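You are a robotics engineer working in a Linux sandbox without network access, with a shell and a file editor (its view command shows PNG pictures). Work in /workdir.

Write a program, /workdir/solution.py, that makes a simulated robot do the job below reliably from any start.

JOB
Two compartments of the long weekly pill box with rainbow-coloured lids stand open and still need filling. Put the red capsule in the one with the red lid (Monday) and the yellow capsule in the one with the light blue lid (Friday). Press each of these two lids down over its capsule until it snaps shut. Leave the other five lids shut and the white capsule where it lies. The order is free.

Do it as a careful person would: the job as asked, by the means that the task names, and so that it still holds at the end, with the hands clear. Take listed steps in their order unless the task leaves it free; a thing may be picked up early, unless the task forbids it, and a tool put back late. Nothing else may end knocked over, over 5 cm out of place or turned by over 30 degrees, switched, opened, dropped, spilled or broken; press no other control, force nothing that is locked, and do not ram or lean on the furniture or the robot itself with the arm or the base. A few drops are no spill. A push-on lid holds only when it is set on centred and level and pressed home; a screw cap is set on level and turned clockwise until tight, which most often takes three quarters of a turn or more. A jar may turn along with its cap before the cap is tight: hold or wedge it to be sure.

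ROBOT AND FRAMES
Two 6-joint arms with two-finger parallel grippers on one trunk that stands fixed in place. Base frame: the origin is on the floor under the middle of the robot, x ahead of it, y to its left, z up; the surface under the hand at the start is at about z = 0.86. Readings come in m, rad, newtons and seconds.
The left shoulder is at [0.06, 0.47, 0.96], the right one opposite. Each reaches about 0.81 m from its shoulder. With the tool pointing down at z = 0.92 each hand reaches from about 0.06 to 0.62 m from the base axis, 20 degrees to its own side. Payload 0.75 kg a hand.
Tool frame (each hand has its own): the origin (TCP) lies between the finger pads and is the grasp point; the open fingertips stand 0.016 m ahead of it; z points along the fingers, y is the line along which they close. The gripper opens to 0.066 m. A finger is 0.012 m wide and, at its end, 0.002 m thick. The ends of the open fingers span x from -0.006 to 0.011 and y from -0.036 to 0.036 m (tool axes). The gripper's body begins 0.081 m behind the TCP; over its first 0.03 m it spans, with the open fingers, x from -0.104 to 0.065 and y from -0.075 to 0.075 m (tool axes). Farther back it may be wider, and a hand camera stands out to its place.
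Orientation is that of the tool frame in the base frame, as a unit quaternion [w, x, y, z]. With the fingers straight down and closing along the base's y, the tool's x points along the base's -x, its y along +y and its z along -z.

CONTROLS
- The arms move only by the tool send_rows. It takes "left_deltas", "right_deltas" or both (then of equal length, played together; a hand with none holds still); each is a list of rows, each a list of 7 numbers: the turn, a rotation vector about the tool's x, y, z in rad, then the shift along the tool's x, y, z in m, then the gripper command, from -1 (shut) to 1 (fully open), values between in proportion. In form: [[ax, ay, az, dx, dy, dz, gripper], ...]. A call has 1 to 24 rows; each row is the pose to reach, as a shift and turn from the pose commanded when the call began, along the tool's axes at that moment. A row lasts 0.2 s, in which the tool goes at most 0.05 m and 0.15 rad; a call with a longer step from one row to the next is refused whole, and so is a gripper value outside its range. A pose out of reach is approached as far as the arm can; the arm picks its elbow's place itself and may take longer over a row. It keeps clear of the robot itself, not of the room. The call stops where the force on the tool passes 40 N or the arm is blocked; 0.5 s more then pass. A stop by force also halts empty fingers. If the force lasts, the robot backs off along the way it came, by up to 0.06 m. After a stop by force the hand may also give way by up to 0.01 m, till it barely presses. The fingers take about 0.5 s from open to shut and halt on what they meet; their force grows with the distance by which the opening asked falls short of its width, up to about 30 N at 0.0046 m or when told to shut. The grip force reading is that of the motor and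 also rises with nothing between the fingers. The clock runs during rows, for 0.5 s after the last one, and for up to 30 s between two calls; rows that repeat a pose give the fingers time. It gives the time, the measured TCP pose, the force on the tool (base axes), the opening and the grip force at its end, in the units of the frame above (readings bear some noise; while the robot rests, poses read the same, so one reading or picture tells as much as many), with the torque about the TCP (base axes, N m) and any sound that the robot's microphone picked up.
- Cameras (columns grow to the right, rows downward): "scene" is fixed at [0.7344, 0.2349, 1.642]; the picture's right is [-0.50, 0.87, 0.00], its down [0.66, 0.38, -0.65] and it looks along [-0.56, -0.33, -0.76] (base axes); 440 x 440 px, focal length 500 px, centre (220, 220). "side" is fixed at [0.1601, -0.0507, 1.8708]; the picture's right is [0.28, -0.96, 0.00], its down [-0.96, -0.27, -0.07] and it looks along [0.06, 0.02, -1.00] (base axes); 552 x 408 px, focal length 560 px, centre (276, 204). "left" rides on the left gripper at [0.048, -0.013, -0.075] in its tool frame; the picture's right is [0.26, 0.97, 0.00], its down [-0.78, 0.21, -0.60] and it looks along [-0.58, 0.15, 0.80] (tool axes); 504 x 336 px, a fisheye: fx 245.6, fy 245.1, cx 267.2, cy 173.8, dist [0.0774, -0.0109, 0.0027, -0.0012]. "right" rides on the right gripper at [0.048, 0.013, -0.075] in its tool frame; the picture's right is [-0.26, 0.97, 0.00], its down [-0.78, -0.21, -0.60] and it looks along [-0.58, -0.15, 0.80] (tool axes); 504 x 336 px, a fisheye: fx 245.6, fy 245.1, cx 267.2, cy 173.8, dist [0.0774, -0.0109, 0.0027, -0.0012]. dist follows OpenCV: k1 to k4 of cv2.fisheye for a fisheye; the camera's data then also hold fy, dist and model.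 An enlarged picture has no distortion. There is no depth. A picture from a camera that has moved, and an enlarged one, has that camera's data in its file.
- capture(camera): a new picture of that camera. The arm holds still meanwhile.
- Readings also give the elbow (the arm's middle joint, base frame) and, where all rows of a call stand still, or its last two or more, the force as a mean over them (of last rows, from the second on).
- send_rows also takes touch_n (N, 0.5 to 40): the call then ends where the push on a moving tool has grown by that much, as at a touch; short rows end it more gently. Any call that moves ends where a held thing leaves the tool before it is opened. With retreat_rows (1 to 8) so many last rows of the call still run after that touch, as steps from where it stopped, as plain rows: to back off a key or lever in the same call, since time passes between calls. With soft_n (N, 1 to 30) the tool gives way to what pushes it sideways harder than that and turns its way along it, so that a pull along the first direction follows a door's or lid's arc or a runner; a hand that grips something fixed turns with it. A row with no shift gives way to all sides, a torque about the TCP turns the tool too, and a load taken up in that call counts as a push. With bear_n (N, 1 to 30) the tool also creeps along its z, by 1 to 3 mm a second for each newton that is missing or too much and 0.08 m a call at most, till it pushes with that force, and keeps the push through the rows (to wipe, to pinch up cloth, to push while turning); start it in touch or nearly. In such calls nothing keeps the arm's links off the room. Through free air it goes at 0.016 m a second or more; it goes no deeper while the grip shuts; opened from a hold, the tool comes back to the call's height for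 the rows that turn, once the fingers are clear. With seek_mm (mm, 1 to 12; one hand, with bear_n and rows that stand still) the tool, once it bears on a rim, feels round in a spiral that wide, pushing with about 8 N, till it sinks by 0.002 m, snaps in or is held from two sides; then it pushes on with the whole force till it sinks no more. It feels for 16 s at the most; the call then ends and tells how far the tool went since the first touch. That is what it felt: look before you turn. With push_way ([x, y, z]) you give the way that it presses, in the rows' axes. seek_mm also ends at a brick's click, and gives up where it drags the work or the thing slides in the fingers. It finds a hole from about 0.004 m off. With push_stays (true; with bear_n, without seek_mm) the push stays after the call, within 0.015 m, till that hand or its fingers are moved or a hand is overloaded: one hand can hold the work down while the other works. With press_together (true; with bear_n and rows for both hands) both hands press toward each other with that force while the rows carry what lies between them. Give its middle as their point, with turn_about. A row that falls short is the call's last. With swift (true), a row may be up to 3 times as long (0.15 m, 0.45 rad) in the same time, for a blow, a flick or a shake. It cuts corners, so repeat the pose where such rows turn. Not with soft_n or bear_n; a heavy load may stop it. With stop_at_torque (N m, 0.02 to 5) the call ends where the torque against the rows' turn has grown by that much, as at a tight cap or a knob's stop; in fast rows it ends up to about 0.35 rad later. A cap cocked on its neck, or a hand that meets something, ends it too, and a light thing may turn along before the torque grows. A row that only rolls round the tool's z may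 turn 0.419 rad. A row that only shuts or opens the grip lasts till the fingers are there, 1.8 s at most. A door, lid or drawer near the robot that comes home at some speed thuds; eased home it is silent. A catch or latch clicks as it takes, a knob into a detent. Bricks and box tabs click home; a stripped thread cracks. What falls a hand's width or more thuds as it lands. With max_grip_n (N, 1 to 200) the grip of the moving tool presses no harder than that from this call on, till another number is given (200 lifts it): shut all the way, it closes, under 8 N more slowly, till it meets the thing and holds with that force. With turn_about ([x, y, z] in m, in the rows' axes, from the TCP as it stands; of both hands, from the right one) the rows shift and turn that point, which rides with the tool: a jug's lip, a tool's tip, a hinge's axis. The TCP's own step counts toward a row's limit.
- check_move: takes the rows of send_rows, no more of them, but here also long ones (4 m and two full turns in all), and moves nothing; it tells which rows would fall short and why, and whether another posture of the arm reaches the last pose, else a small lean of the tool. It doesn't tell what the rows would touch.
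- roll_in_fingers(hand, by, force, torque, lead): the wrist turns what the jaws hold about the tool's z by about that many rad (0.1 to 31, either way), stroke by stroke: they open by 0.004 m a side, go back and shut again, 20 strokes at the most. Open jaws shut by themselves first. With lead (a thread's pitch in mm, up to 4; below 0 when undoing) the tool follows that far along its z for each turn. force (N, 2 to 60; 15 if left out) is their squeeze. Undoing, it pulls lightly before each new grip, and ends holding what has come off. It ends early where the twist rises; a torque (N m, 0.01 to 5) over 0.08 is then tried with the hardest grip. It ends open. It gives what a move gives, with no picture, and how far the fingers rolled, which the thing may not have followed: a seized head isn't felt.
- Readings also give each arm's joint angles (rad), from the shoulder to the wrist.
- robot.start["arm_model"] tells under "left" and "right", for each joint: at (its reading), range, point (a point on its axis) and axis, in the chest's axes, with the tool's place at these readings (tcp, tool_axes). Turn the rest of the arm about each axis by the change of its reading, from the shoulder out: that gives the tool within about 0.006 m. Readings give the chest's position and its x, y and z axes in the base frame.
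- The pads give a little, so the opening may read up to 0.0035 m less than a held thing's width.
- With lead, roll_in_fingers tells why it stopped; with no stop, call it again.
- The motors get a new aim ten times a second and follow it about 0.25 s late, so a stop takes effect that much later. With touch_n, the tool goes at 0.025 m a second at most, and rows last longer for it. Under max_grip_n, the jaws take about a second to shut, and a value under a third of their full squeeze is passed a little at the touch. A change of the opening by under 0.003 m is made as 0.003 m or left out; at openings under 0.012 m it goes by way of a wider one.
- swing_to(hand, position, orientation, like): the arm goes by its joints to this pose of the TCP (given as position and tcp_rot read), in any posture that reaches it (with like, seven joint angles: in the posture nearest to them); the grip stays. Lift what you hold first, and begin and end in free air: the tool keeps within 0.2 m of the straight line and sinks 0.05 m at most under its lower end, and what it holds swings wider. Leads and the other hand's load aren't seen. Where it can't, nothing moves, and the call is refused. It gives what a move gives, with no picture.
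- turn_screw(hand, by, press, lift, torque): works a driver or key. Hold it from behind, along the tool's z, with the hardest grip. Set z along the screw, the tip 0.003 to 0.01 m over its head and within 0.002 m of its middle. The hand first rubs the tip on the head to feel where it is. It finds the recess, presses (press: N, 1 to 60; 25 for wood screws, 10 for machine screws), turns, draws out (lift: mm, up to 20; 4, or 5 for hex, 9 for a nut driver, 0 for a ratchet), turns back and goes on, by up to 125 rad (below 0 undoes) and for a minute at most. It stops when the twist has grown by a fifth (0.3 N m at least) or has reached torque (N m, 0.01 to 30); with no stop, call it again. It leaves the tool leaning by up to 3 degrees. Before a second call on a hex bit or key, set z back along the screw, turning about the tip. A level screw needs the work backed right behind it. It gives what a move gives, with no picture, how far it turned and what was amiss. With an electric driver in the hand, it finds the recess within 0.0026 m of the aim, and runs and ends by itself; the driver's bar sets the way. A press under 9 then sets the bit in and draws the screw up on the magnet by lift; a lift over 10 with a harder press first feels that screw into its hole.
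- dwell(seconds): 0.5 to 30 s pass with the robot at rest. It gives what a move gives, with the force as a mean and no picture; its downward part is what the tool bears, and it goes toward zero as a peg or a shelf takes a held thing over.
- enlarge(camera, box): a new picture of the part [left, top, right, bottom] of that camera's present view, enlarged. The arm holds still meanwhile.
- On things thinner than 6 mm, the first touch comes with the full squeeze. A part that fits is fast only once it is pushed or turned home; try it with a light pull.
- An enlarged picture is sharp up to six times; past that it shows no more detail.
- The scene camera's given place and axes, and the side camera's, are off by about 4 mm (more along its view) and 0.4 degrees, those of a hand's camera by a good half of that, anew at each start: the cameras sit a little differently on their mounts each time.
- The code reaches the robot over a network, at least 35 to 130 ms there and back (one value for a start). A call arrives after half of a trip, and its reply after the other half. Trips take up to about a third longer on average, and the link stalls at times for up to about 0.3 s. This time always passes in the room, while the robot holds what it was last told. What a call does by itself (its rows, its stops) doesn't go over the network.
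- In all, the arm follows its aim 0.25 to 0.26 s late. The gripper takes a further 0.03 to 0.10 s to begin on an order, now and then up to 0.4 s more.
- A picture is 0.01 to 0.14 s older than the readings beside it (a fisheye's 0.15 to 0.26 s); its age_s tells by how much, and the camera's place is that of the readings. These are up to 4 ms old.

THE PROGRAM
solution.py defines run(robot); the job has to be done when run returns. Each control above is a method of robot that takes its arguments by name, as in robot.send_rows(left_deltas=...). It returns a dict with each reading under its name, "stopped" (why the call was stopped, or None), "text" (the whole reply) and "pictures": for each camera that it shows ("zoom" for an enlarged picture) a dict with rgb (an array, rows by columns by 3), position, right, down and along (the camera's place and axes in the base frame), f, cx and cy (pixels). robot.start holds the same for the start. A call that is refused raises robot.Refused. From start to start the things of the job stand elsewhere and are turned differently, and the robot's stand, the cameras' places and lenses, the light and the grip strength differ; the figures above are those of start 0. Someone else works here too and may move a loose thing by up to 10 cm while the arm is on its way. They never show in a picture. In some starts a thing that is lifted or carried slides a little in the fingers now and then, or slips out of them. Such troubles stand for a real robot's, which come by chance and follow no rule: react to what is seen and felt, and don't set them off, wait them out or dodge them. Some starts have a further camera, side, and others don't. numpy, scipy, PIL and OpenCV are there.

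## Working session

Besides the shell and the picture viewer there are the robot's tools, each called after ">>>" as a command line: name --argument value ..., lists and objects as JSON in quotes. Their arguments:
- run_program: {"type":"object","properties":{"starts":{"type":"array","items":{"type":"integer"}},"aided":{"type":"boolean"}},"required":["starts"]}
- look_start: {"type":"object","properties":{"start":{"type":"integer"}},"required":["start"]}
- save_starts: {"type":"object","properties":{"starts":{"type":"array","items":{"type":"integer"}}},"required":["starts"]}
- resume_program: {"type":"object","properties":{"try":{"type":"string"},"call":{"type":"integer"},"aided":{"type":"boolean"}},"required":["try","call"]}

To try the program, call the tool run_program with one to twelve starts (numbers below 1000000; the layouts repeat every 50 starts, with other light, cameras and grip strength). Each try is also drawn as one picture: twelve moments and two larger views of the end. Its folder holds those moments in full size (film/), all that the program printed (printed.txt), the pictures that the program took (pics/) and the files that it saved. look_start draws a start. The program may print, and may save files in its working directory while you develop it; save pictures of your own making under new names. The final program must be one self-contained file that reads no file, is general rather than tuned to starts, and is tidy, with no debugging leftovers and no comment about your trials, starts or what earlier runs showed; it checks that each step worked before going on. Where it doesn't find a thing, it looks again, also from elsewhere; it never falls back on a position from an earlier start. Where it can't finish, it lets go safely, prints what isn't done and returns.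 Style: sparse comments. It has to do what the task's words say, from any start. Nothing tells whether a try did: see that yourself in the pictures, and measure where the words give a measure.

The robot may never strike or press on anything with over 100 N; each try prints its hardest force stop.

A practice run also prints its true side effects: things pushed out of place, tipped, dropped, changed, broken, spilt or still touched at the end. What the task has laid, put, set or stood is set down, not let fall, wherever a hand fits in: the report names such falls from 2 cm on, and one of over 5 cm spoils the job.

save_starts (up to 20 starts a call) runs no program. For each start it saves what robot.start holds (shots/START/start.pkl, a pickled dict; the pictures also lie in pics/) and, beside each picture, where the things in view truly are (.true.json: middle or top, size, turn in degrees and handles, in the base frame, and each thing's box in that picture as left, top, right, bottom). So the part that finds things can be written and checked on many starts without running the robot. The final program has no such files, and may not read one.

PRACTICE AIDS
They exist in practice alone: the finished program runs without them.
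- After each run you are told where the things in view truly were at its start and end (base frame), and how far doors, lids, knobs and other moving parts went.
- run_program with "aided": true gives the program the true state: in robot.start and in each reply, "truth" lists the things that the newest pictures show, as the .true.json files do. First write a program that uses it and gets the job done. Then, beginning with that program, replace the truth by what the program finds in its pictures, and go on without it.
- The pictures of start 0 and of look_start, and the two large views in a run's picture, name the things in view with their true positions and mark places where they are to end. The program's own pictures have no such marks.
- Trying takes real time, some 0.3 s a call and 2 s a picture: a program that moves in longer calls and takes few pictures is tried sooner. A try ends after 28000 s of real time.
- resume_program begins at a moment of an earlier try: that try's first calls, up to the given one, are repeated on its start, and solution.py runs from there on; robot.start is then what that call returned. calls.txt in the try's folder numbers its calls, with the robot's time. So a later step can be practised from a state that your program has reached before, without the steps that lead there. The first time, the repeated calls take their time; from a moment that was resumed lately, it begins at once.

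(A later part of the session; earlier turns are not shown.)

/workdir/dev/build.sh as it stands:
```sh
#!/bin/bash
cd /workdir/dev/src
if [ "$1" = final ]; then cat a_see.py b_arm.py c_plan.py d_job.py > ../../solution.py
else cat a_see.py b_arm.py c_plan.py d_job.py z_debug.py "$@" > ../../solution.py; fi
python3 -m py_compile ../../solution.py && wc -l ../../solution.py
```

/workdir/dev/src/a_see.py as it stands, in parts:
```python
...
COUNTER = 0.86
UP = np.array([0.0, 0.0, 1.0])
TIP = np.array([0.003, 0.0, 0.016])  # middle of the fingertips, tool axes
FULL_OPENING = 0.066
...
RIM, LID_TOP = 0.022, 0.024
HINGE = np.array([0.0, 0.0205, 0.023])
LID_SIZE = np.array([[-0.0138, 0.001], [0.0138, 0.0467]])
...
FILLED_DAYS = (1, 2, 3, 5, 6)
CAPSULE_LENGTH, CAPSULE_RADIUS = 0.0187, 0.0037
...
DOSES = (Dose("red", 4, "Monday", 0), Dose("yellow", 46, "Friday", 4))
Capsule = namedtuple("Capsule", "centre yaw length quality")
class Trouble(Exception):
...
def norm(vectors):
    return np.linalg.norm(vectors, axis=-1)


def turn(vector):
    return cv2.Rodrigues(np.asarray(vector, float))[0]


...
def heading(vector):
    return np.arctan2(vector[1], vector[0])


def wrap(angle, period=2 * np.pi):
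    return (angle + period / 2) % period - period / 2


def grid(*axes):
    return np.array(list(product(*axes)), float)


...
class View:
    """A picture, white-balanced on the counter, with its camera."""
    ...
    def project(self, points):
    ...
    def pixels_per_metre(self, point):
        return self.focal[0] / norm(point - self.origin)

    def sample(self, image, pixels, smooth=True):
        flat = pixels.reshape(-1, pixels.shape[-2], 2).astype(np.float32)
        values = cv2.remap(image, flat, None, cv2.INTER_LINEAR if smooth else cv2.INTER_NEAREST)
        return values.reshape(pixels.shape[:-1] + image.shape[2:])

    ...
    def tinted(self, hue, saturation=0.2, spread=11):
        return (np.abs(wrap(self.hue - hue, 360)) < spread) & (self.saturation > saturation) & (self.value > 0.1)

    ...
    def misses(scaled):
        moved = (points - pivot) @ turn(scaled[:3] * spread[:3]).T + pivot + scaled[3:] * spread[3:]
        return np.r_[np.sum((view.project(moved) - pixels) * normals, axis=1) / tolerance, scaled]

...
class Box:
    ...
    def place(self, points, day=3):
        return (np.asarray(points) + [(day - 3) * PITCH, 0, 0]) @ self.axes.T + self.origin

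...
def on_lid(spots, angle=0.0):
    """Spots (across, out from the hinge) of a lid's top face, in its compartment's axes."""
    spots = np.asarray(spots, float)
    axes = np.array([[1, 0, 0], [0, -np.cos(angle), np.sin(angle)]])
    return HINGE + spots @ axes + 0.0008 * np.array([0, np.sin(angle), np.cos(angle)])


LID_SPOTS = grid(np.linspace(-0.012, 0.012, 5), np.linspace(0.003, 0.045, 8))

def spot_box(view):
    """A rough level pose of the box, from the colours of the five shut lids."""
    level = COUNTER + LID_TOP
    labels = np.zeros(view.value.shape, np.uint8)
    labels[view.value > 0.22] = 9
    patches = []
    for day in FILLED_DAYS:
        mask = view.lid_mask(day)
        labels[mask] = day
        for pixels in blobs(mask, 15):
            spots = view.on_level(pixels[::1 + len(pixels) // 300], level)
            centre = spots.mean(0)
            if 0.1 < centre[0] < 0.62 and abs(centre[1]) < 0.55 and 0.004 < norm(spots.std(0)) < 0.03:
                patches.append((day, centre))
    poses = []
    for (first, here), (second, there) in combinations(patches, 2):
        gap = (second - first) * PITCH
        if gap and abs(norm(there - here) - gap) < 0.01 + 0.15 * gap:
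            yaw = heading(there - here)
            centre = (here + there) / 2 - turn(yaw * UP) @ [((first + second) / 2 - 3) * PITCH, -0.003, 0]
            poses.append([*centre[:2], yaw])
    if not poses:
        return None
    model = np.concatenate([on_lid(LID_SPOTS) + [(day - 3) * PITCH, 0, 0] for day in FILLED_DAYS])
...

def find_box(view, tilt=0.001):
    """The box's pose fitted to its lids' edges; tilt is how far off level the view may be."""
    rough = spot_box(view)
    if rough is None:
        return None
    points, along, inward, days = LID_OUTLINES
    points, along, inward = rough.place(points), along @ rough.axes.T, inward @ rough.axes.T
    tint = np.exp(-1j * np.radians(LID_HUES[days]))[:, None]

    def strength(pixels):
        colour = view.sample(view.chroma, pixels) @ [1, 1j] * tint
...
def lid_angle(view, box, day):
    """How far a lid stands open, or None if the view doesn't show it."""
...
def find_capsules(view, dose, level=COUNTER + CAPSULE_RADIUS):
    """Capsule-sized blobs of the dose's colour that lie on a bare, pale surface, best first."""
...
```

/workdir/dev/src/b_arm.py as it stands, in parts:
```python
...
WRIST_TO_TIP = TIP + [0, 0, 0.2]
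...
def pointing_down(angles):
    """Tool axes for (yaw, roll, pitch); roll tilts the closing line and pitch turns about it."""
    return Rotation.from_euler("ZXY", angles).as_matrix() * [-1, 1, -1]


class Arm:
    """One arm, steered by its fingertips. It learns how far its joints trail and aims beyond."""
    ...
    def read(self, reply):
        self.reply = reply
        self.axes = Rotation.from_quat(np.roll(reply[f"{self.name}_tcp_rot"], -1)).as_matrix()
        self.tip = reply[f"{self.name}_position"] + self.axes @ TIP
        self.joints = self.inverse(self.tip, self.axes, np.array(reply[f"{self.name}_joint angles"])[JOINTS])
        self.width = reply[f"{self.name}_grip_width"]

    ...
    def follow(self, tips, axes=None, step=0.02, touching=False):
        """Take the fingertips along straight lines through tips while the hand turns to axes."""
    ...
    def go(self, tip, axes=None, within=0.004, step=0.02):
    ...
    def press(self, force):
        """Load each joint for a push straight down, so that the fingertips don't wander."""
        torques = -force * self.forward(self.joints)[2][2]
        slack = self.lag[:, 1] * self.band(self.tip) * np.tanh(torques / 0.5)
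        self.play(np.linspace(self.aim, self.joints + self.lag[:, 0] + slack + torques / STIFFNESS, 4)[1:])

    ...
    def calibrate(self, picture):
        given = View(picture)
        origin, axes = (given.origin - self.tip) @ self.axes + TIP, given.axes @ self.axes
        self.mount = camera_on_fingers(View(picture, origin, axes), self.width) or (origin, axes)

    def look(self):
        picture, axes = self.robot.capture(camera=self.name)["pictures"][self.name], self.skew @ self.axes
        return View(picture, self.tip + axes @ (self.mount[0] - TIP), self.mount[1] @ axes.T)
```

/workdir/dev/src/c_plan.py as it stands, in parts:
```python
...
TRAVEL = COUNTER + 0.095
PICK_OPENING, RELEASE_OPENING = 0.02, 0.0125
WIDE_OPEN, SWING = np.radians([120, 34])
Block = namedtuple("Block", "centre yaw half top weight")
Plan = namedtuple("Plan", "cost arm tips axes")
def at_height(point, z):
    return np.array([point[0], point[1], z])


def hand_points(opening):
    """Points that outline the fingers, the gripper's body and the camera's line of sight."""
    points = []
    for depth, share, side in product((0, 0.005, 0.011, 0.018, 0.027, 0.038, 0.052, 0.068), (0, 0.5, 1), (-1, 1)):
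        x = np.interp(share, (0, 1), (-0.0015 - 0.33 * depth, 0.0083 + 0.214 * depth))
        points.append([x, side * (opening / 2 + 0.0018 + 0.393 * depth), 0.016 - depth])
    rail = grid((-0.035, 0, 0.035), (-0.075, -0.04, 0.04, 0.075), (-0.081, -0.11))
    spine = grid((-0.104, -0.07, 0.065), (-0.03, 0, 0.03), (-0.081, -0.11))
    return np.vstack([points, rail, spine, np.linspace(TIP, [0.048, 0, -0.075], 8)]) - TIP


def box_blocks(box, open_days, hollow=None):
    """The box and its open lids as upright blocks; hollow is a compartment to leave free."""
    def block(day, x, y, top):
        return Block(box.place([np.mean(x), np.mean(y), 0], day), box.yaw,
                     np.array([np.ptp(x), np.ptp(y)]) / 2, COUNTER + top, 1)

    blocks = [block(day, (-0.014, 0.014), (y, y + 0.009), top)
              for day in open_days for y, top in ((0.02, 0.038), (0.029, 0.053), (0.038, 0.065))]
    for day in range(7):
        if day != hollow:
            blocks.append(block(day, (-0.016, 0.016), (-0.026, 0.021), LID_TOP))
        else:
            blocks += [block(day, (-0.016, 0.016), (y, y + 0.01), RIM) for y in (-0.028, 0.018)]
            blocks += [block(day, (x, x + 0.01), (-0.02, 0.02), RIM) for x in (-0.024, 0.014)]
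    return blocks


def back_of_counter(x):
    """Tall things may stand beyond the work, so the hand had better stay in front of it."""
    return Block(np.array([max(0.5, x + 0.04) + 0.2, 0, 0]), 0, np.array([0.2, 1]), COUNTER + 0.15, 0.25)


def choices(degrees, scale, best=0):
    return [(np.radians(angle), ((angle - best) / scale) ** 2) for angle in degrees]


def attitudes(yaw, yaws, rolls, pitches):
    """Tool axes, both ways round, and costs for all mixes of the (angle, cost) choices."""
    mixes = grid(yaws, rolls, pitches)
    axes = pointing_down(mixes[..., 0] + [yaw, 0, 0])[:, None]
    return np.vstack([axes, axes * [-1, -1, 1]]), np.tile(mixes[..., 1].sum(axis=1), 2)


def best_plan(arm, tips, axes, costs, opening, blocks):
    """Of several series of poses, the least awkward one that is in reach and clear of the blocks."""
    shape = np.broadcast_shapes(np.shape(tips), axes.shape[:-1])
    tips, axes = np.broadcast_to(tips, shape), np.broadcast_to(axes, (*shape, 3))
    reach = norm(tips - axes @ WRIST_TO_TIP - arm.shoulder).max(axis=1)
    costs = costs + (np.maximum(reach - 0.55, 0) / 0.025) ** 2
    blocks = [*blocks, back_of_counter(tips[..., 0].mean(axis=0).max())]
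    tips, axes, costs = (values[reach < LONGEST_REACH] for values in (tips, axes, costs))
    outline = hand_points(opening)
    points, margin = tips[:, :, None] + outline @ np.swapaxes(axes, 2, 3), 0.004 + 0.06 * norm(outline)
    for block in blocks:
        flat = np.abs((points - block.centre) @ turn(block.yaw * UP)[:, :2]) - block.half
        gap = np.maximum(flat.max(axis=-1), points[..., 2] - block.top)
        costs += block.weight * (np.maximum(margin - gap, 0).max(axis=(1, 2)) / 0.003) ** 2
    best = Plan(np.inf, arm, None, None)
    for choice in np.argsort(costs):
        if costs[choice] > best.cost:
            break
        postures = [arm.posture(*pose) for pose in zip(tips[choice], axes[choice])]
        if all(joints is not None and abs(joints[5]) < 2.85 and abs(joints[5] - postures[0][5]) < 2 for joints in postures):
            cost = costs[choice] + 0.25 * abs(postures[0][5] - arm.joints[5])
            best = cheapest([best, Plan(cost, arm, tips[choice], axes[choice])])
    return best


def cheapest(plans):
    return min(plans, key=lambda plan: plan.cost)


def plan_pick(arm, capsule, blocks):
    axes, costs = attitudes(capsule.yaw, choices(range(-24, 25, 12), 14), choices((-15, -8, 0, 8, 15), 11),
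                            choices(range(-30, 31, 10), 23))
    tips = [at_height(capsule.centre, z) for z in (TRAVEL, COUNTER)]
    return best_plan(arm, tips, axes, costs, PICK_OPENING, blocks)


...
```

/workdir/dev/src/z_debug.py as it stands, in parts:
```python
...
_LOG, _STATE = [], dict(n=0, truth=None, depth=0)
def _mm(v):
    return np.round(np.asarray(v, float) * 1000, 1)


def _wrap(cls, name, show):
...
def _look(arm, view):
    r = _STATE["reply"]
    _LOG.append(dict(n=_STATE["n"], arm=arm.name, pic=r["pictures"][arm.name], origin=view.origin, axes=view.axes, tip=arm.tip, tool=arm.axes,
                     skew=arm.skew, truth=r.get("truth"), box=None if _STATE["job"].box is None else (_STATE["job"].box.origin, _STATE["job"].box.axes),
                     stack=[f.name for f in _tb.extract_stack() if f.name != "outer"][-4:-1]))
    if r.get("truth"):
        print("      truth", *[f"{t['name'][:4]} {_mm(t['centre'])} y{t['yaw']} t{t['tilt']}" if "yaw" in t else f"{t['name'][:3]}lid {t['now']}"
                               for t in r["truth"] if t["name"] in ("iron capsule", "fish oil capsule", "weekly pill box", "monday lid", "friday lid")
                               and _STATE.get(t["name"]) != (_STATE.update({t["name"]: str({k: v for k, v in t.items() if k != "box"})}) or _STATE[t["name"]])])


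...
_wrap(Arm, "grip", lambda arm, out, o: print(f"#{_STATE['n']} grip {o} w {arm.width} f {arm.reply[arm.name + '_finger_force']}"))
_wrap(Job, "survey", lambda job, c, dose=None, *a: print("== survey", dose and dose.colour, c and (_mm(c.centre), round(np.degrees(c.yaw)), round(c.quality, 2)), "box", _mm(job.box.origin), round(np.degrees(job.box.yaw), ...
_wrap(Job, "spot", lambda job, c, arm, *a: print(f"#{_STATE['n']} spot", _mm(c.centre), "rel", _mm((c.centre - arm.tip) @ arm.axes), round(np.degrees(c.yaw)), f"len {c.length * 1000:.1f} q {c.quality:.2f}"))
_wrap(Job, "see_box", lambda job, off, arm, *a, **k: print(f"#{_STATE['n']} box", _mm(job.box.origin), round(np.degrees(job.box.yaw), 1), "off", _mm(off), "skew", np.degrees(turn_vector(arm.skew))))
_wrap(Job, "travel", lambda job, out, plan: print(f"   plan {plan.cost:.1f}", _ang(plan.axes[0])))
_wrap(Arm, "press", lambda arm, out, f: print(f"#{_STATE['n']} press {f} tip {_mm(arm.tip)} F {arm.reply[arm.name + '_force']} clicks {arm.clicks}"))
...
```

View /workdir/dev/m.png

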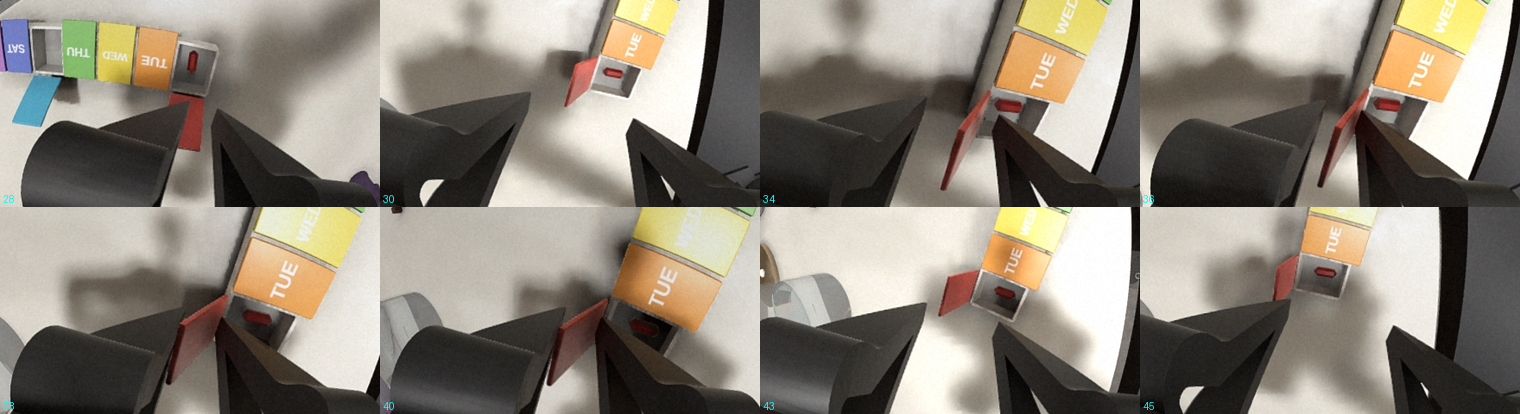

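```bash
cd /workdir/dev; python3 - <<'E'
def cut(s,a,b,new): 
    i=s.index(a); j=s.index(b,i) if b else len(s); return s[:i]+new+s[j:]
p='src/a_see.py'; s=open(p).read()
s=s.replace('def spot_box(view):','def spot_box(view, guess):')
s=s.replace('''    poses = []
    for (first''','''    poses = [[*(centre - guess.place([0, -0.003, 0], day) + guess.origin)[:2], guess.yaw] for day, centre in patches if guess]
    for (first''')
s=s.replace('def find_box(view, tilt=0.001):','def find_box(view, guess=None, tilt=0.001):').replace('rough = spot_box(view)','rough = spot_box(view, guess)')
s+='''

def lies_in(view, box, dose):
    """Whether the dose's colour shows through the mouth of its compartment."""
    mouth = view.project(box.place(grid(np.linspace(-0.0125, 0.0125, 26), np.linspace(-0.0165, 0.0155, 33), [RIM]), dose.day))
    return view.sample(view.tinted(dose.hue, 0.45, 13).astype(np.float32), mouth).sum() > 25


def clutter(view, spots):
    """The sharpest contrast that the view shows within reach of each spot on the counter."""
    image = np.dstack([view.value, view.chroma])
    detail = norm(cv2.GaussianBlur(image, None, 0.8) - cv2.GaussianBlur(image, None, 3))
    disc = np.array([point for point in grid(*[np.linspace(-0.036, 0.036, 19)] * 2, [0]) if norm(point) < 0.037])
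    pixels = view.project(spots[:, None] + disc)
    return np.where(view.inside(pixels), view.sample(detail, pixels), 0.05).max(axis=1)
'''
open(p,'w').write(s)

p='src/c_plan.py'; s=open(p).read()
s=s.replace('np.radians([120, 34])','np.radians([120, 36])')
s=s.replace('PICK_OPENING, RELEASE_OPENING = 0.02, 0.0125','LOOK_OPENING, PICK_OPENING, RELEASE_OPENING = 0.055, 0.02, 0.0125\nHAND_CAMERA = np.array([0.048, 0, -0.075])')
s=s.replace('np.linspace(TIP, [0.048, 0, -0.075], 8)','np.linspace(TIP, HAND_CAMERA, 8)')
s=s.replace('''def hand_points(''','''def backed(tips, axes, z=TRAVEL):
    """Where the fingertips are at height z when they draw back along the fingers."""
    return tips + axes[..., 2] * (z - tips[..., 2:]) / axes[..., 2:, 2]


def hand_points(''')
s=cut(s,'def box_blocks','def back_of','''def block_at(box, day, x, y, top):
    return Block(box.place([np.mean(x), np.mean(y), 0], day), box.yaw, np.ptp([x, y], axis=1) / 2, COUNTER + top, 1)


def lid_blocks(box, days):
    return [block_at(box, day, (-0.014, 0.014), (y, y + 0.009), top)
            for day in days for y, top in ((0.02, 0.038), (0.029, 0.053), (0.038, 0.065))]


def box_blocks(box, open_days, hollow=None):
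    """The box and its open lids as upright blocks; hollow is a compartment to leave free."""
    blocks = [block_at(box, day, (-0.016, 0.016), (-0.026, 0.021), LID_TOP) for day in range(7) if day != hollow]
    if hollow is not None:
        blocks += [block_at(box, hollow, (-0.016, 0.016), (y, y + 0.01), RIM) for y in (-0.028, 0.018)]
        blocks += [block_at(box, hollow, (x, x + 0.01), (-0.02, 0.02), RIM) for x in (-0.024, 0.014)]
    return blocks + lid_blocks(box, open_days)


def gaps(points, block):
    flat = np.abs((points - block.centre) @ turn(block.yaw * UP)[:, :2]) - block.half
    return np.maximum(flat.max(axis=-1), points[..., 2] - block.top)


def blindness(box, tips, axes, opening):
    """A cost for first poses from which the hand's camera sees few of the shut lids."""
    lids = np.concatenate([box.place(on_lid(LID_SPOTS[::3]), day) for day in FILLED_DAYS])
    sight = (lids - tips[:, :1]) @ axes[:, 0] + TIP - HAND_CAMERA
    x, y, _ = np.moveaxis(HAND_CAMERA + sight * (TIP - HAND_CAMERA)[2] / sight[..., 2:], -1, 0)
    beside = np.abs(y) - opening / 2
    seen = (x < 0.048) & (np.abs(y) < 0.12) & ((beside < 0) | (x > 0.008 - 0.3 * beside))
    return 6 * np.maximum(1 - seen.mean(axis=1) / 0.6, 0) ** 2


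''')
s=cut(s,'        flat = np.abs((points - block.centre) @ turn(block.yaw * UP)[:, :2]) - block.half\n        gap','    best = Plan(np.inf','''        costs += block.weight * (np.maximum(margin - gaps(points, block), 0).max(axis=(1, 2)) / 0.003) ** 2
''')
s=s.replace('''    shape = np.broadcast_shapes(np.shape(tips), axes.shape[:-1])
    tips, axes = np.broadcast_to(tips, shape), np.broadcast_to(axes, (*shape, 3))
''','''    axes = np.broadcast_to(axes, (*tips.shape, 3))
''')
s=cut(s,'def plan_pick',None,'''def descent(points, axes):
    """For each attitude, the tips of a way that comes in along the fingers and then goes through points."""
    tips = np.broadcast_to(points, (len(axes), len(points), 3))
    return np.hstack([backed(tips[:, :1], axes), tips])


def plan_pick(arm, box, capsule, open_days):
    axes, costs = attitudes(capsule.yaw, choices(range(-24, 25, 12), 14), choices((-15, -8, 0, 8, 15), 11),
                            choices(range(-30, 31, 10), 23))
    tips = descent(capsule.centre + np.outer([0.011, -CAPSULE_RADIUS], UP), axes)
    return best_plan(arm, tips, axes, costs, PICK_OPENING, box_blocks(box, open_days))


def plan_insert(arm, box, day, open_days):
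    yaws = [(angle, 1.5 * np.cos(angle) ** 2) for angle in np.radians(range(0, 180, 15))]
    axes, costs = attitudes(box.yaw, yaws, choices(range(-20, 21, 10), 15), choices(range(-30, 31, 10), 23))
    tips = descent(box.place([[0, 0, RIM + 0.013], [0, 0, 0.012]], day), axes)
    return best_plan(arm, tips, axes, costs + blindness(box, tips, axes, 0), 2 * CAPSULE_RADIUS,
                     box_blocks(box, open_days, day))


def plan_swing(arm, box, day, open_days, angle):
    """Poses to straddle the open lid, turn with it about its hinge till it is upright, and leave."""
    axes, costs = attitudes(box.yaw, [(0, 0)], choices(range(-30, 16, 5), 15, -15), choices(range(-20, 21, 10), 20))
    hinge, edge = box.place([HINGE, on_lid([0, LID_SIZE[1, 1]], angle)], day)
    foot, closing = hinge + 0.2 * (edge - hinge), axes[..., 1]
    grip = foot + closing * (closing @ (edge - foot))[..., None] / 2
    swings = [turn(box.axes[:, 0] * share * SWING) for share in (0, 0, 0.5, 1, 1)]
    tips = np.hstack([(grip - hinge) @ swing.T + hinge for swing in swings])
    axes = np.hstack([swing @ axes for swing in swings])
    tips[:, [0, -1]] = backed(tips[:, [0, -1]], axes[:, [0, -1]])
    return best_plan(arm, tips, axes, costs + blindness(box, tips, axes, LOOK_OPENING), 0.035,
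                     lid_blocks(box, open_days - {day}))


def lid_stroke(box, day):
    """The fingertips' way from behind the upright lid, ever downward, to its front end."""
    arc = np.radians(np.arange(75, 0, -10))
    spots = [(0.041, 0.062), *zip(HINGE[1] - 0.036 * np.cos(arc), HINGE[2] + 0.002 + 0.034 * np.sin(arc))]
    return box.place([[0, y, z] for y, z in spots], day)


def plan_press(arm, box, day, open_days):
    leans = choices(range(-20, 21, 10), 18)
    axes, costs = attitudes(box.yaw, choices((-30, 0, 30), 25), leans, leans)
    first, last = lid_stroke(box, day)[[0, -1]]
    tips = descent([last, first + 0.025 * UP, first], axes)
    return best_plan(arm, tips, axes, costs + blindness(box, tips, axes, LOOK_OPENING), 0, lid_blocks(box, open_days - {day}))


def relay_spots(arms, box, open_days, views):
    """Bare places on the counter that both arms reach, best first."""
    spots = grid(np.arange(0.3, 0.47, 0.02), np.arange(-0.2, 0.21, 0.02), [COUNTER + CAPSULE_RADIUS])
    costs = sum((np.maximum(norm(spots + WRIST_TO_TIP - arm.shoulder) - 0.55, 0) / 0.04) ** 2 for arm in arms)
    room = np.min([gaps(spots, block) for block in box_blocks(box, open_days)], axis=0)
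    costs += (np.maximum(0.06 - room, 0) / 0.012) ** 2 + (np.mean([clutter(view, spots) for view in views], axis=0) / 0.04) ** 2
    return spots[np.argsort(costs)]
''')
open(p,'w').write(s)
E
cat > src/d_job.py <<'E'


# ---------------------------------------------------------------- the job

RELAY_COST = 5
SEARCH_PLACES = ((0.27, 0.33), (0.42, 0.33), (0.42, 0.16), (0.27, 0.08))


class Job:
    def __init__(self, robot):
        self.robot = robot
        self.arms = [Arm(robot, name) for name in ("left", "right")]
        for arm in self.arms:
            arm.calibrate(robot.start["pictures"][arm.name])
        self.cameras = [name for name in ("side", "scene") if name in robot.start["pictures"]]
        self.box, self.views, self.misses = None, [], []
        self.open_days = {dose.day for dose in DOSES}

    def other(self, arm):
        return self.arms[arm is self.arms[0]]

    def carrier(self):
        return next((arm for arm in self.arms if arm.opening == 0 and 0.004 < arm.width < 0.01), None)

    def rise(self, arm):
        if arm.tip[2] < TRAVEL - 0.01:
            arm.follow([backed(arm.tip, arm.axes)], step=0.015)

    def park(self, arm):
        home = np.array([0.25, 0.48 * arm.side, 1.08])
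        if norm(arm.tip - home) > 0.04:
            self.rise(arm)
            arm.follow([home], pointing_down([0, 0, 0]), step=0.035)

    def travel(self, plan, opening):
        arm = plan.arm
        if plan.tips is None:
            raise Trouble("no arm reaches there")
        self.park(self.other(arm))
        self.rise(arm)
        arm.opening = opening
        arm.go(plan.tips[0], arm.skew.T @ plan.axes[0], within=0.006, step=0.028)

    # Finding things

    def outlooks(self):
        """Views by camera: first from the fixed cameras, then from the hands above the counter."""
        for arm in self.arms:
            self.park(arm)
        yield {camera: View(self.robot.capture(camera=camera)["pictures"][camera]) for camera in self.cameras}
        for arm in self.arms:
            if arm is not self.carrier():
                self.park(self.other(arm))
                arm.opening = FULL_OPENING
                for x, y in SEARCH_PLACES:
                    arm.follow([[x, y * arm.side, 1.06]], pointing_down([0, 0, 0]), step=0.035)
                    yield {arm.name: arm.look()}

    def close_up(self, camera, view, point, size):
        shape = np.array(view.value.shape[::-1])
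        half = np.clip(size * view.pixels_per_metre(point), shape[0] / 6, shape[1] - 2) / 2
        middle = np.clip(view.project(point), half, shape - half)
        box = np.r_[middle - half, middle + half].astype(int).tolist()
        return View(self.robot.enlarge(camera=camera, box=box)["pictures"]["zoom"])

    def survey_box(self):
        for views in self.outlooks():
            boxes = [box for box in map(find_box, views.values()) if box]
            if boxes:
                self.box, self.views = max(boxes, key=lambda box: box.support), list(views.values())
                return
        raise Trouble("the pill box is not to be seen")

    def survey_capsule(self, dose):
        def trust(capsule):
            return capsule.quality * 0.6 ** sum(norm(capsule.centre - miss) < 0.02 for miss in self.misses)

        found = []
        for views in self.outlooks():
            for camera, view in views.items():
                for rough in find_capsules(view, dose)[:3]:
                    closer = find_capsules(self.close_up(camera, view, rough.centre, 0.06), dose)
                    found += [capsule for capsule in closer if norm(capsule.centre - rough.centre) < 0.015]
            if any(trust(capsule) > 0.7 for capsule in found):
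                break
        return max((capsule for capsule in found if trust(capsule) > 0.2), key=trust, default=None)

    def spot(self, arm, dose, expected, within):
        for capsule in find_capsules(arm.look(), dose):
            if norm(capsule.centre - expected.centre) < within:
                return capsule
        self.misses.append(expected.centre)
        raise Trouble(f"the {dose.colour} capsule is not where it was seen")

    def see_box(self, arm, day):
        """Measure the box from the hand, and by its level the hand's true tilt. Gives how far off it was."""
        arm.view = arm.look()
        box = find_box(arm.view, self.box, 0.07 if np.allclose(arm.skew, np.eye(3)) else 0.01)
        if box is None:
            return None
        level = turn(np.cross(box.axes[:, 2], UP))
        arm.skew = level @ arm.skew
        arm.view.origin, arm.view.axes = level @ (arm.view.origin - arm.tip) + arm.tip, arm.view.axes @ level.T
        before, self.box = self.box, Box(level @ (box.origin - arm.tip) + arm.tip, level @ box.axes)
        ends = [[0, -0.06, 0], [0, 0.06, 0]]
        return norm(self.box.place(ends, day) - before.place(ends, day)).max()

    def hover(self, planner, arms, day, opening, *details):
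        """Go to a plan's first pose and plan anew from there, till the box is where the plan has it."""
        for _ in range(4):
            plan = cheapest(planner(arm, self.box, day, self.open_days, *details) for arm in arms)
            self.travel(plan, opening)
            off = self.see_box(plan.arm, day)
            if off is None:
                self.survey_box()
            elif off < 0.02:
                again = planner(plan.arm, self.box, day, self.open_days, *details)
                if again.tips is not None:
                    return again
        raise Trouble("the hand can't get a steady look at the box")

    def confirm_box(self, arm, day):
        if (self.see_box(arm, day) or 0) > 0.012:
            raise Trouble("the box has moved")

    # Capsules

    def pick(self, arm, dose, capsule):
        for _ in range(4):
            self.travel(plan_pick(arm, self.box, capsule, self.open_days), LOOK_OPENING)
            before, capsule = capsule, self.spot(arm, dose, capsule, 0.14)
            if norm(capsule.centre - before.centre) < 0.025 and abs(wrap(capsule.yaw - before.yaw, np.pi)) < 0.17:
                break
        arm.opening = PICK_OPENING
        for height in (0.04, 0.015):
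            arm.go(backed(at_height(capsule.centre, COUNTER + 0.015), arm.axes, COUNTER + height), within=0.002, step=0.015)
            capsule = self.spot(arm, dose, capsule, 0.015)
        for depth in (0.003, 0.006, 0.01):
            arm.follow([at_height(capsule.centre, COUNTER - depth)], step=0.005, touching=True)
            if arm.tip[2] > COUNTER - depth + 0.0022:
                break
        arm.grip(0)
        if self.carrier() is not arm:
            arm.grip(PICK_OPENING)
            raise Trouble(f"the fingers missed the {dose.colour} capsule")
        self.rise(arm)

    def relay(self, giver, dose):
        """Lay the capsule on the counter between the arms and take it up with the other one."""
        taker, options = self.other(giver), []
        for spot in relay_spots(self.arms, self.box, self.open_days, self.views)[:4]:
            for arm in self.arms:
                capsule = Capsule(spot, heading(spot - arm.shoulder), CAPSULE_LENGTH, 1)
                give, take = (plan_pick(each, self.box, capsule, self.open_days) for each in (giver, taker))
                options.append((give.cost + take.cost, give))
        plan = min(options, key=lambda option: option[0])[1]
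        self.travel(plan, 0)
        if self.carrier() is not giver:
            raise Trouble(f"the {dose.colour} capsule slipped out")
        giver.go(plan.tips[1], step=0.015)
        giver.follow([plan.tips[2] + 0.001 * UP], step=0.004, touching=True)
        giver.grip(PICK_OPENING)
        laid = Capsule(giver.tip + CAPSULE_RADIUS * UP, heading(giver.axes[:, 0]), CAPSULE_LENGTH, 1)
        self.rise(giver)
        self.pick(taker, dose, self.spot(giver, dose, laid, 0.06))

    def insert(self, arm, dose):
        plan = self.hover(plan_insert, [arm], dose.day, 0)
        self.travel(plan, 0)
        arm.go(plan.tips[1], within=0.002, step=0.012)
        self.confirm_box(arm, dose.day)
        if self.carrier() is not arm:
            raise Trouble(f"the {dose.colour} capsule slipped out")
        above, inside = self.box.place([[0, 0, RIM + 0.006], [0, 0, 0.011]], dose.day)
        arm.go(above, within=0.0015, step=0.005)
        arm.follow([inside], step=0.005, touching=True)
        if arm.tip[2] > inside[2] + 0.005:
            raise Trouble("the capsule doesn't go in")
        arm.grip(RELEASE_OPENING)
        arm.follow([above, backed(above, arm.axes)], step=0.012)

    def filled(self, dose):
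        """Look into the compartment, from two sides if need be."""
        for planner in (plan_insert, plan_press):
            arm = self.hover(planner, self.arms, dose.day, LOOK_OPENING).arm
            if lies_in(arm.view, self.box, dose):
                return True
        return False

    def fill(self, dose):
        def effort(arm):
            costs = [plan_insert(each, self.box, dose.day, self.open_days).cost for each in (arm, self.other(arm))]
            return min(costs[0], costs[1] + RELAY_COST), costs[0] > costs[1] + RELAY_COST

        if not self.carrier():
            self.survey_box()
            capsule = self.survey_capsule(dose)
            if capsule is None:
                if self.filled(dose):
                    return
                raise Trouble(f"the {dose.colour} capsule is not to be seen")
            self.pick(min(self.arms, key=lambda arm: plan_pick(arm, self.box, capsule, self.open_days).cost + effort(arm)[0]),
                      dose, capsule)
        arm = self.carrier()
        if arm and effort(arm)[1]:
            self.relay(arm, dose)
        arm = self.carrier()
        if arm is None:
            raise Trouble(f"the {dose.colour} capsule slipped out")
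        self.insert(arm, dose)
        arm.grip(LOOK_OPENING)
        if not (self.see_box(arm, dose.day) is not None and lies_in(arm.view, self.box, dose) or self.filled(dose)):
            raise Trouble(f"the {dose.colour} capsule is not in its compartment")

    # Lids

    def swing_lid(self, day, angle):
        """The box is too light to push against, so the lid is turned upright between the fingers."""
        plan = self.hover(plan_swing, self.arms, day, LOOK_OPENING, angle)
        arm, lid = plan.arm, self.box.axes @ (on_lid([0, LID_SIZE[1, 1]], angle) - HINGE)
        span = 0.8 * abs(plan.axes[1][:, 1] @ lid) + 0.003
        self.travel(plan, span + 0.02)
        arm.go(plan.tips[1], within=0.002, step=0.012)
        before = self.box.place(HINGE, day)
        self.confirm_box(arm, day)
        tips = plan.tips + self.box.place(HINGE, day) - before
        arm.go(tips[1], within=0.002, step=0.005)
        arm.grip(span)
        arm.follow(tips[2:4], arm.skew.T @ plan.axes[3], step=0.001, touching=True)
        arm.grip(span + 0.02)
        self.rise(arm)

    def press_lid(self, plan, day):
        """Stroke the lid down with shut fingers and press till it clicks. Gives whether it did."""
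        arm, stroke, clicks = plan.arm, lid_stroke(self.box, day), plan.arm.clicks
        self.travel(plan, 0)
        arm.follow(plan.tips[2:3])
        arm.go(stroke[0], within=0.003, step=0.012)
        arm.follow(stroke[1:], step=0.006, touching=True)
        arm.follow([at_height(stroke[-1], stroke[-1][2] - 0.005)], step=0.003, touching=True)
        for force in (4, 8, 12, 17, 22, 27):
            if arm.clicks == clicks:
                arm.press(force)
        self.rise(arm)
        return arm.clicks > clicks

    def shut(self, dose):
        clicked = False
        self.swing_lid(dose.day, WIDE_OPEN)
        for _ in range(5):
            plan = self.hover(plan_press, self.arms, dose.day, LOOK_OPENING)
            angle = lid_angle(plan.arm.view, self.box, dose.day)
            if clicked and angle is not None and angle < 0.2:
                self.open_days.discard(dose.day)
                return
            if angle is not None and angle > np.radians(106):
                self.swing_lid(dose.day, min(angle, WIDE_OPEN))
            else:
                clicked = self.press_lid(plan, dose.day)
        raise Trouble("it doesn't snap shut")

    def attempt(self, step, dose, tries):
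        for _ in range(tries):
            try:
                step(dose)
                return True
            except (Trouble, self.robot.Refused) as trouble:
                print(f"{dose.name}: {trouble}")
        return False


def run(robot):
    job = Job(robot)
    for dose in DOSES:
        job.attempt(job.fill, dose, 5) and job.attempt(job.shut, dose, 1)
    for arm in job.arms:
        job.park(arm)
E
python3 - <<'E'
p='/workdir/dev/src/z_debug.py'; s=open(p).read()
i=s.index('_wrap(Job, "survey"'); j=s.index('_wrap(Job, "spot"')
s=s[:i]+'''_wrap(Job, "survey_capsule", lambda job, c, dose: print("== survey", dose.colour, c and (_mm(c.centre), round(np.degrees(c.yaw)), round(float(c.quality), 2))))
_wrap(Job, "survey_box", lambda job, c: print("== box", _mm(job.box.origin), round(np.degrees(job.box.yaw), 1)))


def _wrapf(name, show):
    inner = globals()[name]

    def outer(*a, **k):
        out = inner(*a, **k)
        show(out, *a, **k)
        return out
    globals()[name] = outer


_wrapf("lid_angle", lambda out, view, box, day: print("   lid angle", day, out and round(np.degrees(out))))
_wrapf("lies_in", lambda out, *a: print("   lies in", out))
_wrapf("find_box", lambda out, *a: print("   box support", out and out.support))
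_wrapf("find_capsules", lambda out, view, dose, *a: view.dist is None and print(f"   #{_STATE['n']} f{view.focal[0]:.0f}", *[f"{_mm(c.centre[:2])} q{c.quality:.2f}" for c in out[:4]]))
for _name in ("pick", "relay", "insert", "swing_lid", "press_lid"):
    _wrap(Job, _name, lambda job, out, *a, _name=_name: print("== done", _name, out if out is not None else ""))
'''+s[j:]
s=s.replace('"off", _mm(off)','"off", off and _mm(off)').replace('lambda job, out, plan: print(f"   plan','lambda job, out, plan, *a: print(f"   plan')
s=s.replace('''    if r.get("truth"):
        print("      truth", *[''','''    if r.get("truth"):
        (lambda *a: a[1:] and print(*a))("      truth", *[''')
open(p,'w').write(s)
E
./build.sh
```

```text
1080 ../../solution.py
```

>>> run_program --starts '[0,1]' --aided true

```text
start 0: the program ran to its end; ended at 167 s after 110 calls; force stops 0; side effects: none; picture: runs/010_start0/film.png
truly, at the start (base frame, m): iron capsule middle [0.342, 0.207, 0.864], turned 176.0 degrees; monday compartment top [0.326, 0.119, 0.863], turned -115.0 degrees; monday lid middle [0.356, 0.105, 0.904], turned to 120.0 degrees (shut 0.0, open 120.0); fish oil capsule middle [0.439, -0.296, 0.864], turned 129.0 degrees; friday compartment top [0.275, 0.01, 0.863], turned -115.0 degrees; friday lid middle [0.306, -0.004, 0.904], turned to 120.0 degrees (shut 0.0, open 120.0); sunday lid middle [0.248, -0.043, 0.884], turned to -0.0 degrees (shut 0.0, open 120.0); saturday lid middle [0.26, -0.016, 0.884], turned to -0.0 degrees (shut 0.0, open 120.0); thursday lid middle [0.285, 0.038, 0.884], turned to -0.0 degrees (shut 0.0, open 120.0); tuesday lid middle [0.31, 0.093, 0.884], turned to -0.0 degrees (shut 0.0, open 120.0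); weekly pill box middle [0.288, 0.037, 0.871], turned -115.0 degrees; wednesday lid middle [0.298, 0.065, 0.884], turned to -0.0 degrees (shut 0.0, open 120.0); magnesium capsule middle [0.34, -0.25, 0.864], turned -90.0 degrees; heated hair roller middle [0.535, 0.335, 0.891], turned -90.0 degrees; water jug middle [0.57, 0.13, 0.932], turned 110.0 degrees; heated hair roller middle [0.59, 0.3, 0.891], turned -90.0 degrees
truly, at the end (base frame, m): monday compartment top [0.325, 0.117, 0.863], turned -115.0 degrees; monday lid middle [0.323, 0.119, 0.884], turned to -0.0 degrees (shut 0.0, open 120.0); fish oil capsule middle [0.274, 0.009, 0.867], turned 144.0 degrees; friday compartment top [0.275, 0.008, 0.863], turned -115.0 degrees; friday lid middle [0.272, 0.01, 0.884], turned to -0.0 degrees (shut 0.0, open 120.0); magnesium capsule middle [0.34, -0.25, 0.864], turned -90.0 degrees; gel brush middle [0.505, -0.432, 0.865], turned -86.0 degrees; electric nail file middle [0.531, -0.601, 0.87], turned 70.0 degrees; press-on nail stand middle [0.57, -0.37, 0.87], turned -96.0 degrees; open red gel pot middle [0.59, -0.47, 0.869], turned -90.0 degrees; silver bangle middle [0.515, -0.23, 0.864], turned -90.0 degrees
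truly, parts that move: monday lid turns from 0 (shut) to 120 (open) degrees: 120 at the start, -0 to 120 on the way, -0 at the end; friday lid turns from 0 (shut) to 120 (open) degrees: 120 at the start, -0 to 120 on the way, -0 at the end; sunday lid turns from 0 (shut) to 120 (open) degrees: -0 at the start, -0 to -0 on the way, -0 at the end; saturday lid turns from 0 (shut) to 120 (open) degrees: -0 at the start, -0 to -0 on the way, -0 at the end; thursday lid turns from 0 (shut) to 120 (open) degrees: -0 at the start, -0 to -0 on the way, -0 at the end; tuesday lid turns from 0 (shut) to 120 (open) degrees: -0 at the start, -0 to -0 on the way, -0 at the end; wednesday lid turns from 0 (shut) to 120 (open) degrees: -0 at the start, -0 to -0 on the way, -0 at the end; right glasses arm turns from 0 (shut) to 88 (open) degrees: -0 at the start, -0 to -0 on the way, -0 at the end

start 1: the program ran to its end; ended at 363 s after 216 calls; force stops 0; side effects: none; picture: runs/010_start1/film.png
truly, at the start (base frame, m): iron capsule middle [0.496, 0.262, 0.864], turned -131.0 degrees; monday compartment top [0.481, -0.149, 0.863], turned 121.0 degrees; monday lid middle [0.452, -0.166, 0.904], turned to 120.0 degrees (shut 0.0, open 120.0); fish oil capsule middle [0.368, -0.252, 0.864], turned -75.0 degrees; friday compartment top [0.418, -0.046, 0.863], turned 121.0 degrees; friday lid middle [0.39, -0.064, 0.904], turned to 120.0 degrees (shut 0.0, open 120.0); sunday lid middle [0.39, 0.006, 0.884], turned to -0.0 degrees (shut 0.0, open 120.0); magnesium capsule middle [0.39, -0.3, 0.864], turned -90.0 degrees; saturday lid middle [0.405, -0.019, 0.884], turned to -0.0 degrees (shut 0.0, open 120.0); thursday lid middle [0.437, -0.071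, 0.884], turned to -0.0 degrees (shut 0.0, open 120.0); tuesday lid middle [0.468, -0.122, 0.884], turned to -0.0 degrees (shut 0.0, open 120.0); weekly pill box middle [0.434, -0.072, 0.871], turned 121.0 degrees; wednesday lid middle [0.452, -0.096, 0.884], turned to -0.0 degrees (shut 0.0, open 120.0); silver bangle middle [0.565, -0.28, 0.864], turned -90.0 degrees; gel brush middle [0.555, -0.482, 0.865], turned -86.0 degrees; night mouth guard middle [0.644, -0.259, 0.866], turned -70.0 degrees
truly, at the end (base frame, m): monday compartment top [0.437, -0.137, 0.863], turned 117.0 degrees; monday lid middle [0.44, -0.135, 0.884], turned to -0.0 degrees (shut 0.0, open 120.0); fish oil capsule middle [0.383, -0.03, 0.867], turned -163.0 degrees; friday compartment top [0.383, -0.03, 0.863], turned 117.0 degrees; friday lid middle [0.386, -0.028, 0.884], turned to -0.0 degrees (shut 0.0, open 120.0); magnesium capsule middle [0.39, -0.3, 0.864], turned -90.0 degrees; gel brush middle [0.555, -0.482, 0.865], turned -86.0 degrees; wax pot middle [0.582, 0.5, 0.889], turned -90.0 degrees; electric nail file middle [0.581, -0.652, 0.87], turned 70.0 degrees; press-on nail stand middle [0.62, -0.42, 0.87], turned -96.0 degrees; silver bangle middle [0.565, -0.28, 0.864], turned -90.0 degrees; heated hair roller middle [0.585, 0.285, 0.891], turned -90.0 degrees
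truly, parts that move: monday lid turns from 0 (shut) to 120 (open) degrees: 120 at the start, 0 to 120 on the way, -0 at the end; friday lid turns from 0 (shut) to 120 (open) degrees: 120 at the start, -0 to 120 on the way, -0 at the end; sunday lid turns from 0 (shut) to 120 (open) degrees: -0 at the start, -0 to -0 on the way, -0 at the end; saturday lid turns from 0 (shut) to 120 (open) degrees: -0 at the start, -0 to -0 on the way, -0 at the end; thursday lid turns from 0 (shut) to 120 (open) degrees: -0 at the start, -0 to -0 on the way, -0 at the end; tuesday lid turns from 0 (shut) to 120 (open) degrees: -0 at the start, -0 to -0 on the way, -0 at the end; wednesday lid turns from 0 (shut) to 120 (open) degrees: -0 at the start, -0 to -0 on the way, -0 at the end; roller set switch turns from -8 (shut) to 8 (open) degrees: -8 at the start, -8 to -8 on the way, -8 at the end
Monday: the capsule doesn't go in
Monday: it doesn't snap shut
Friday: the fingers missed the yellow capsule
```

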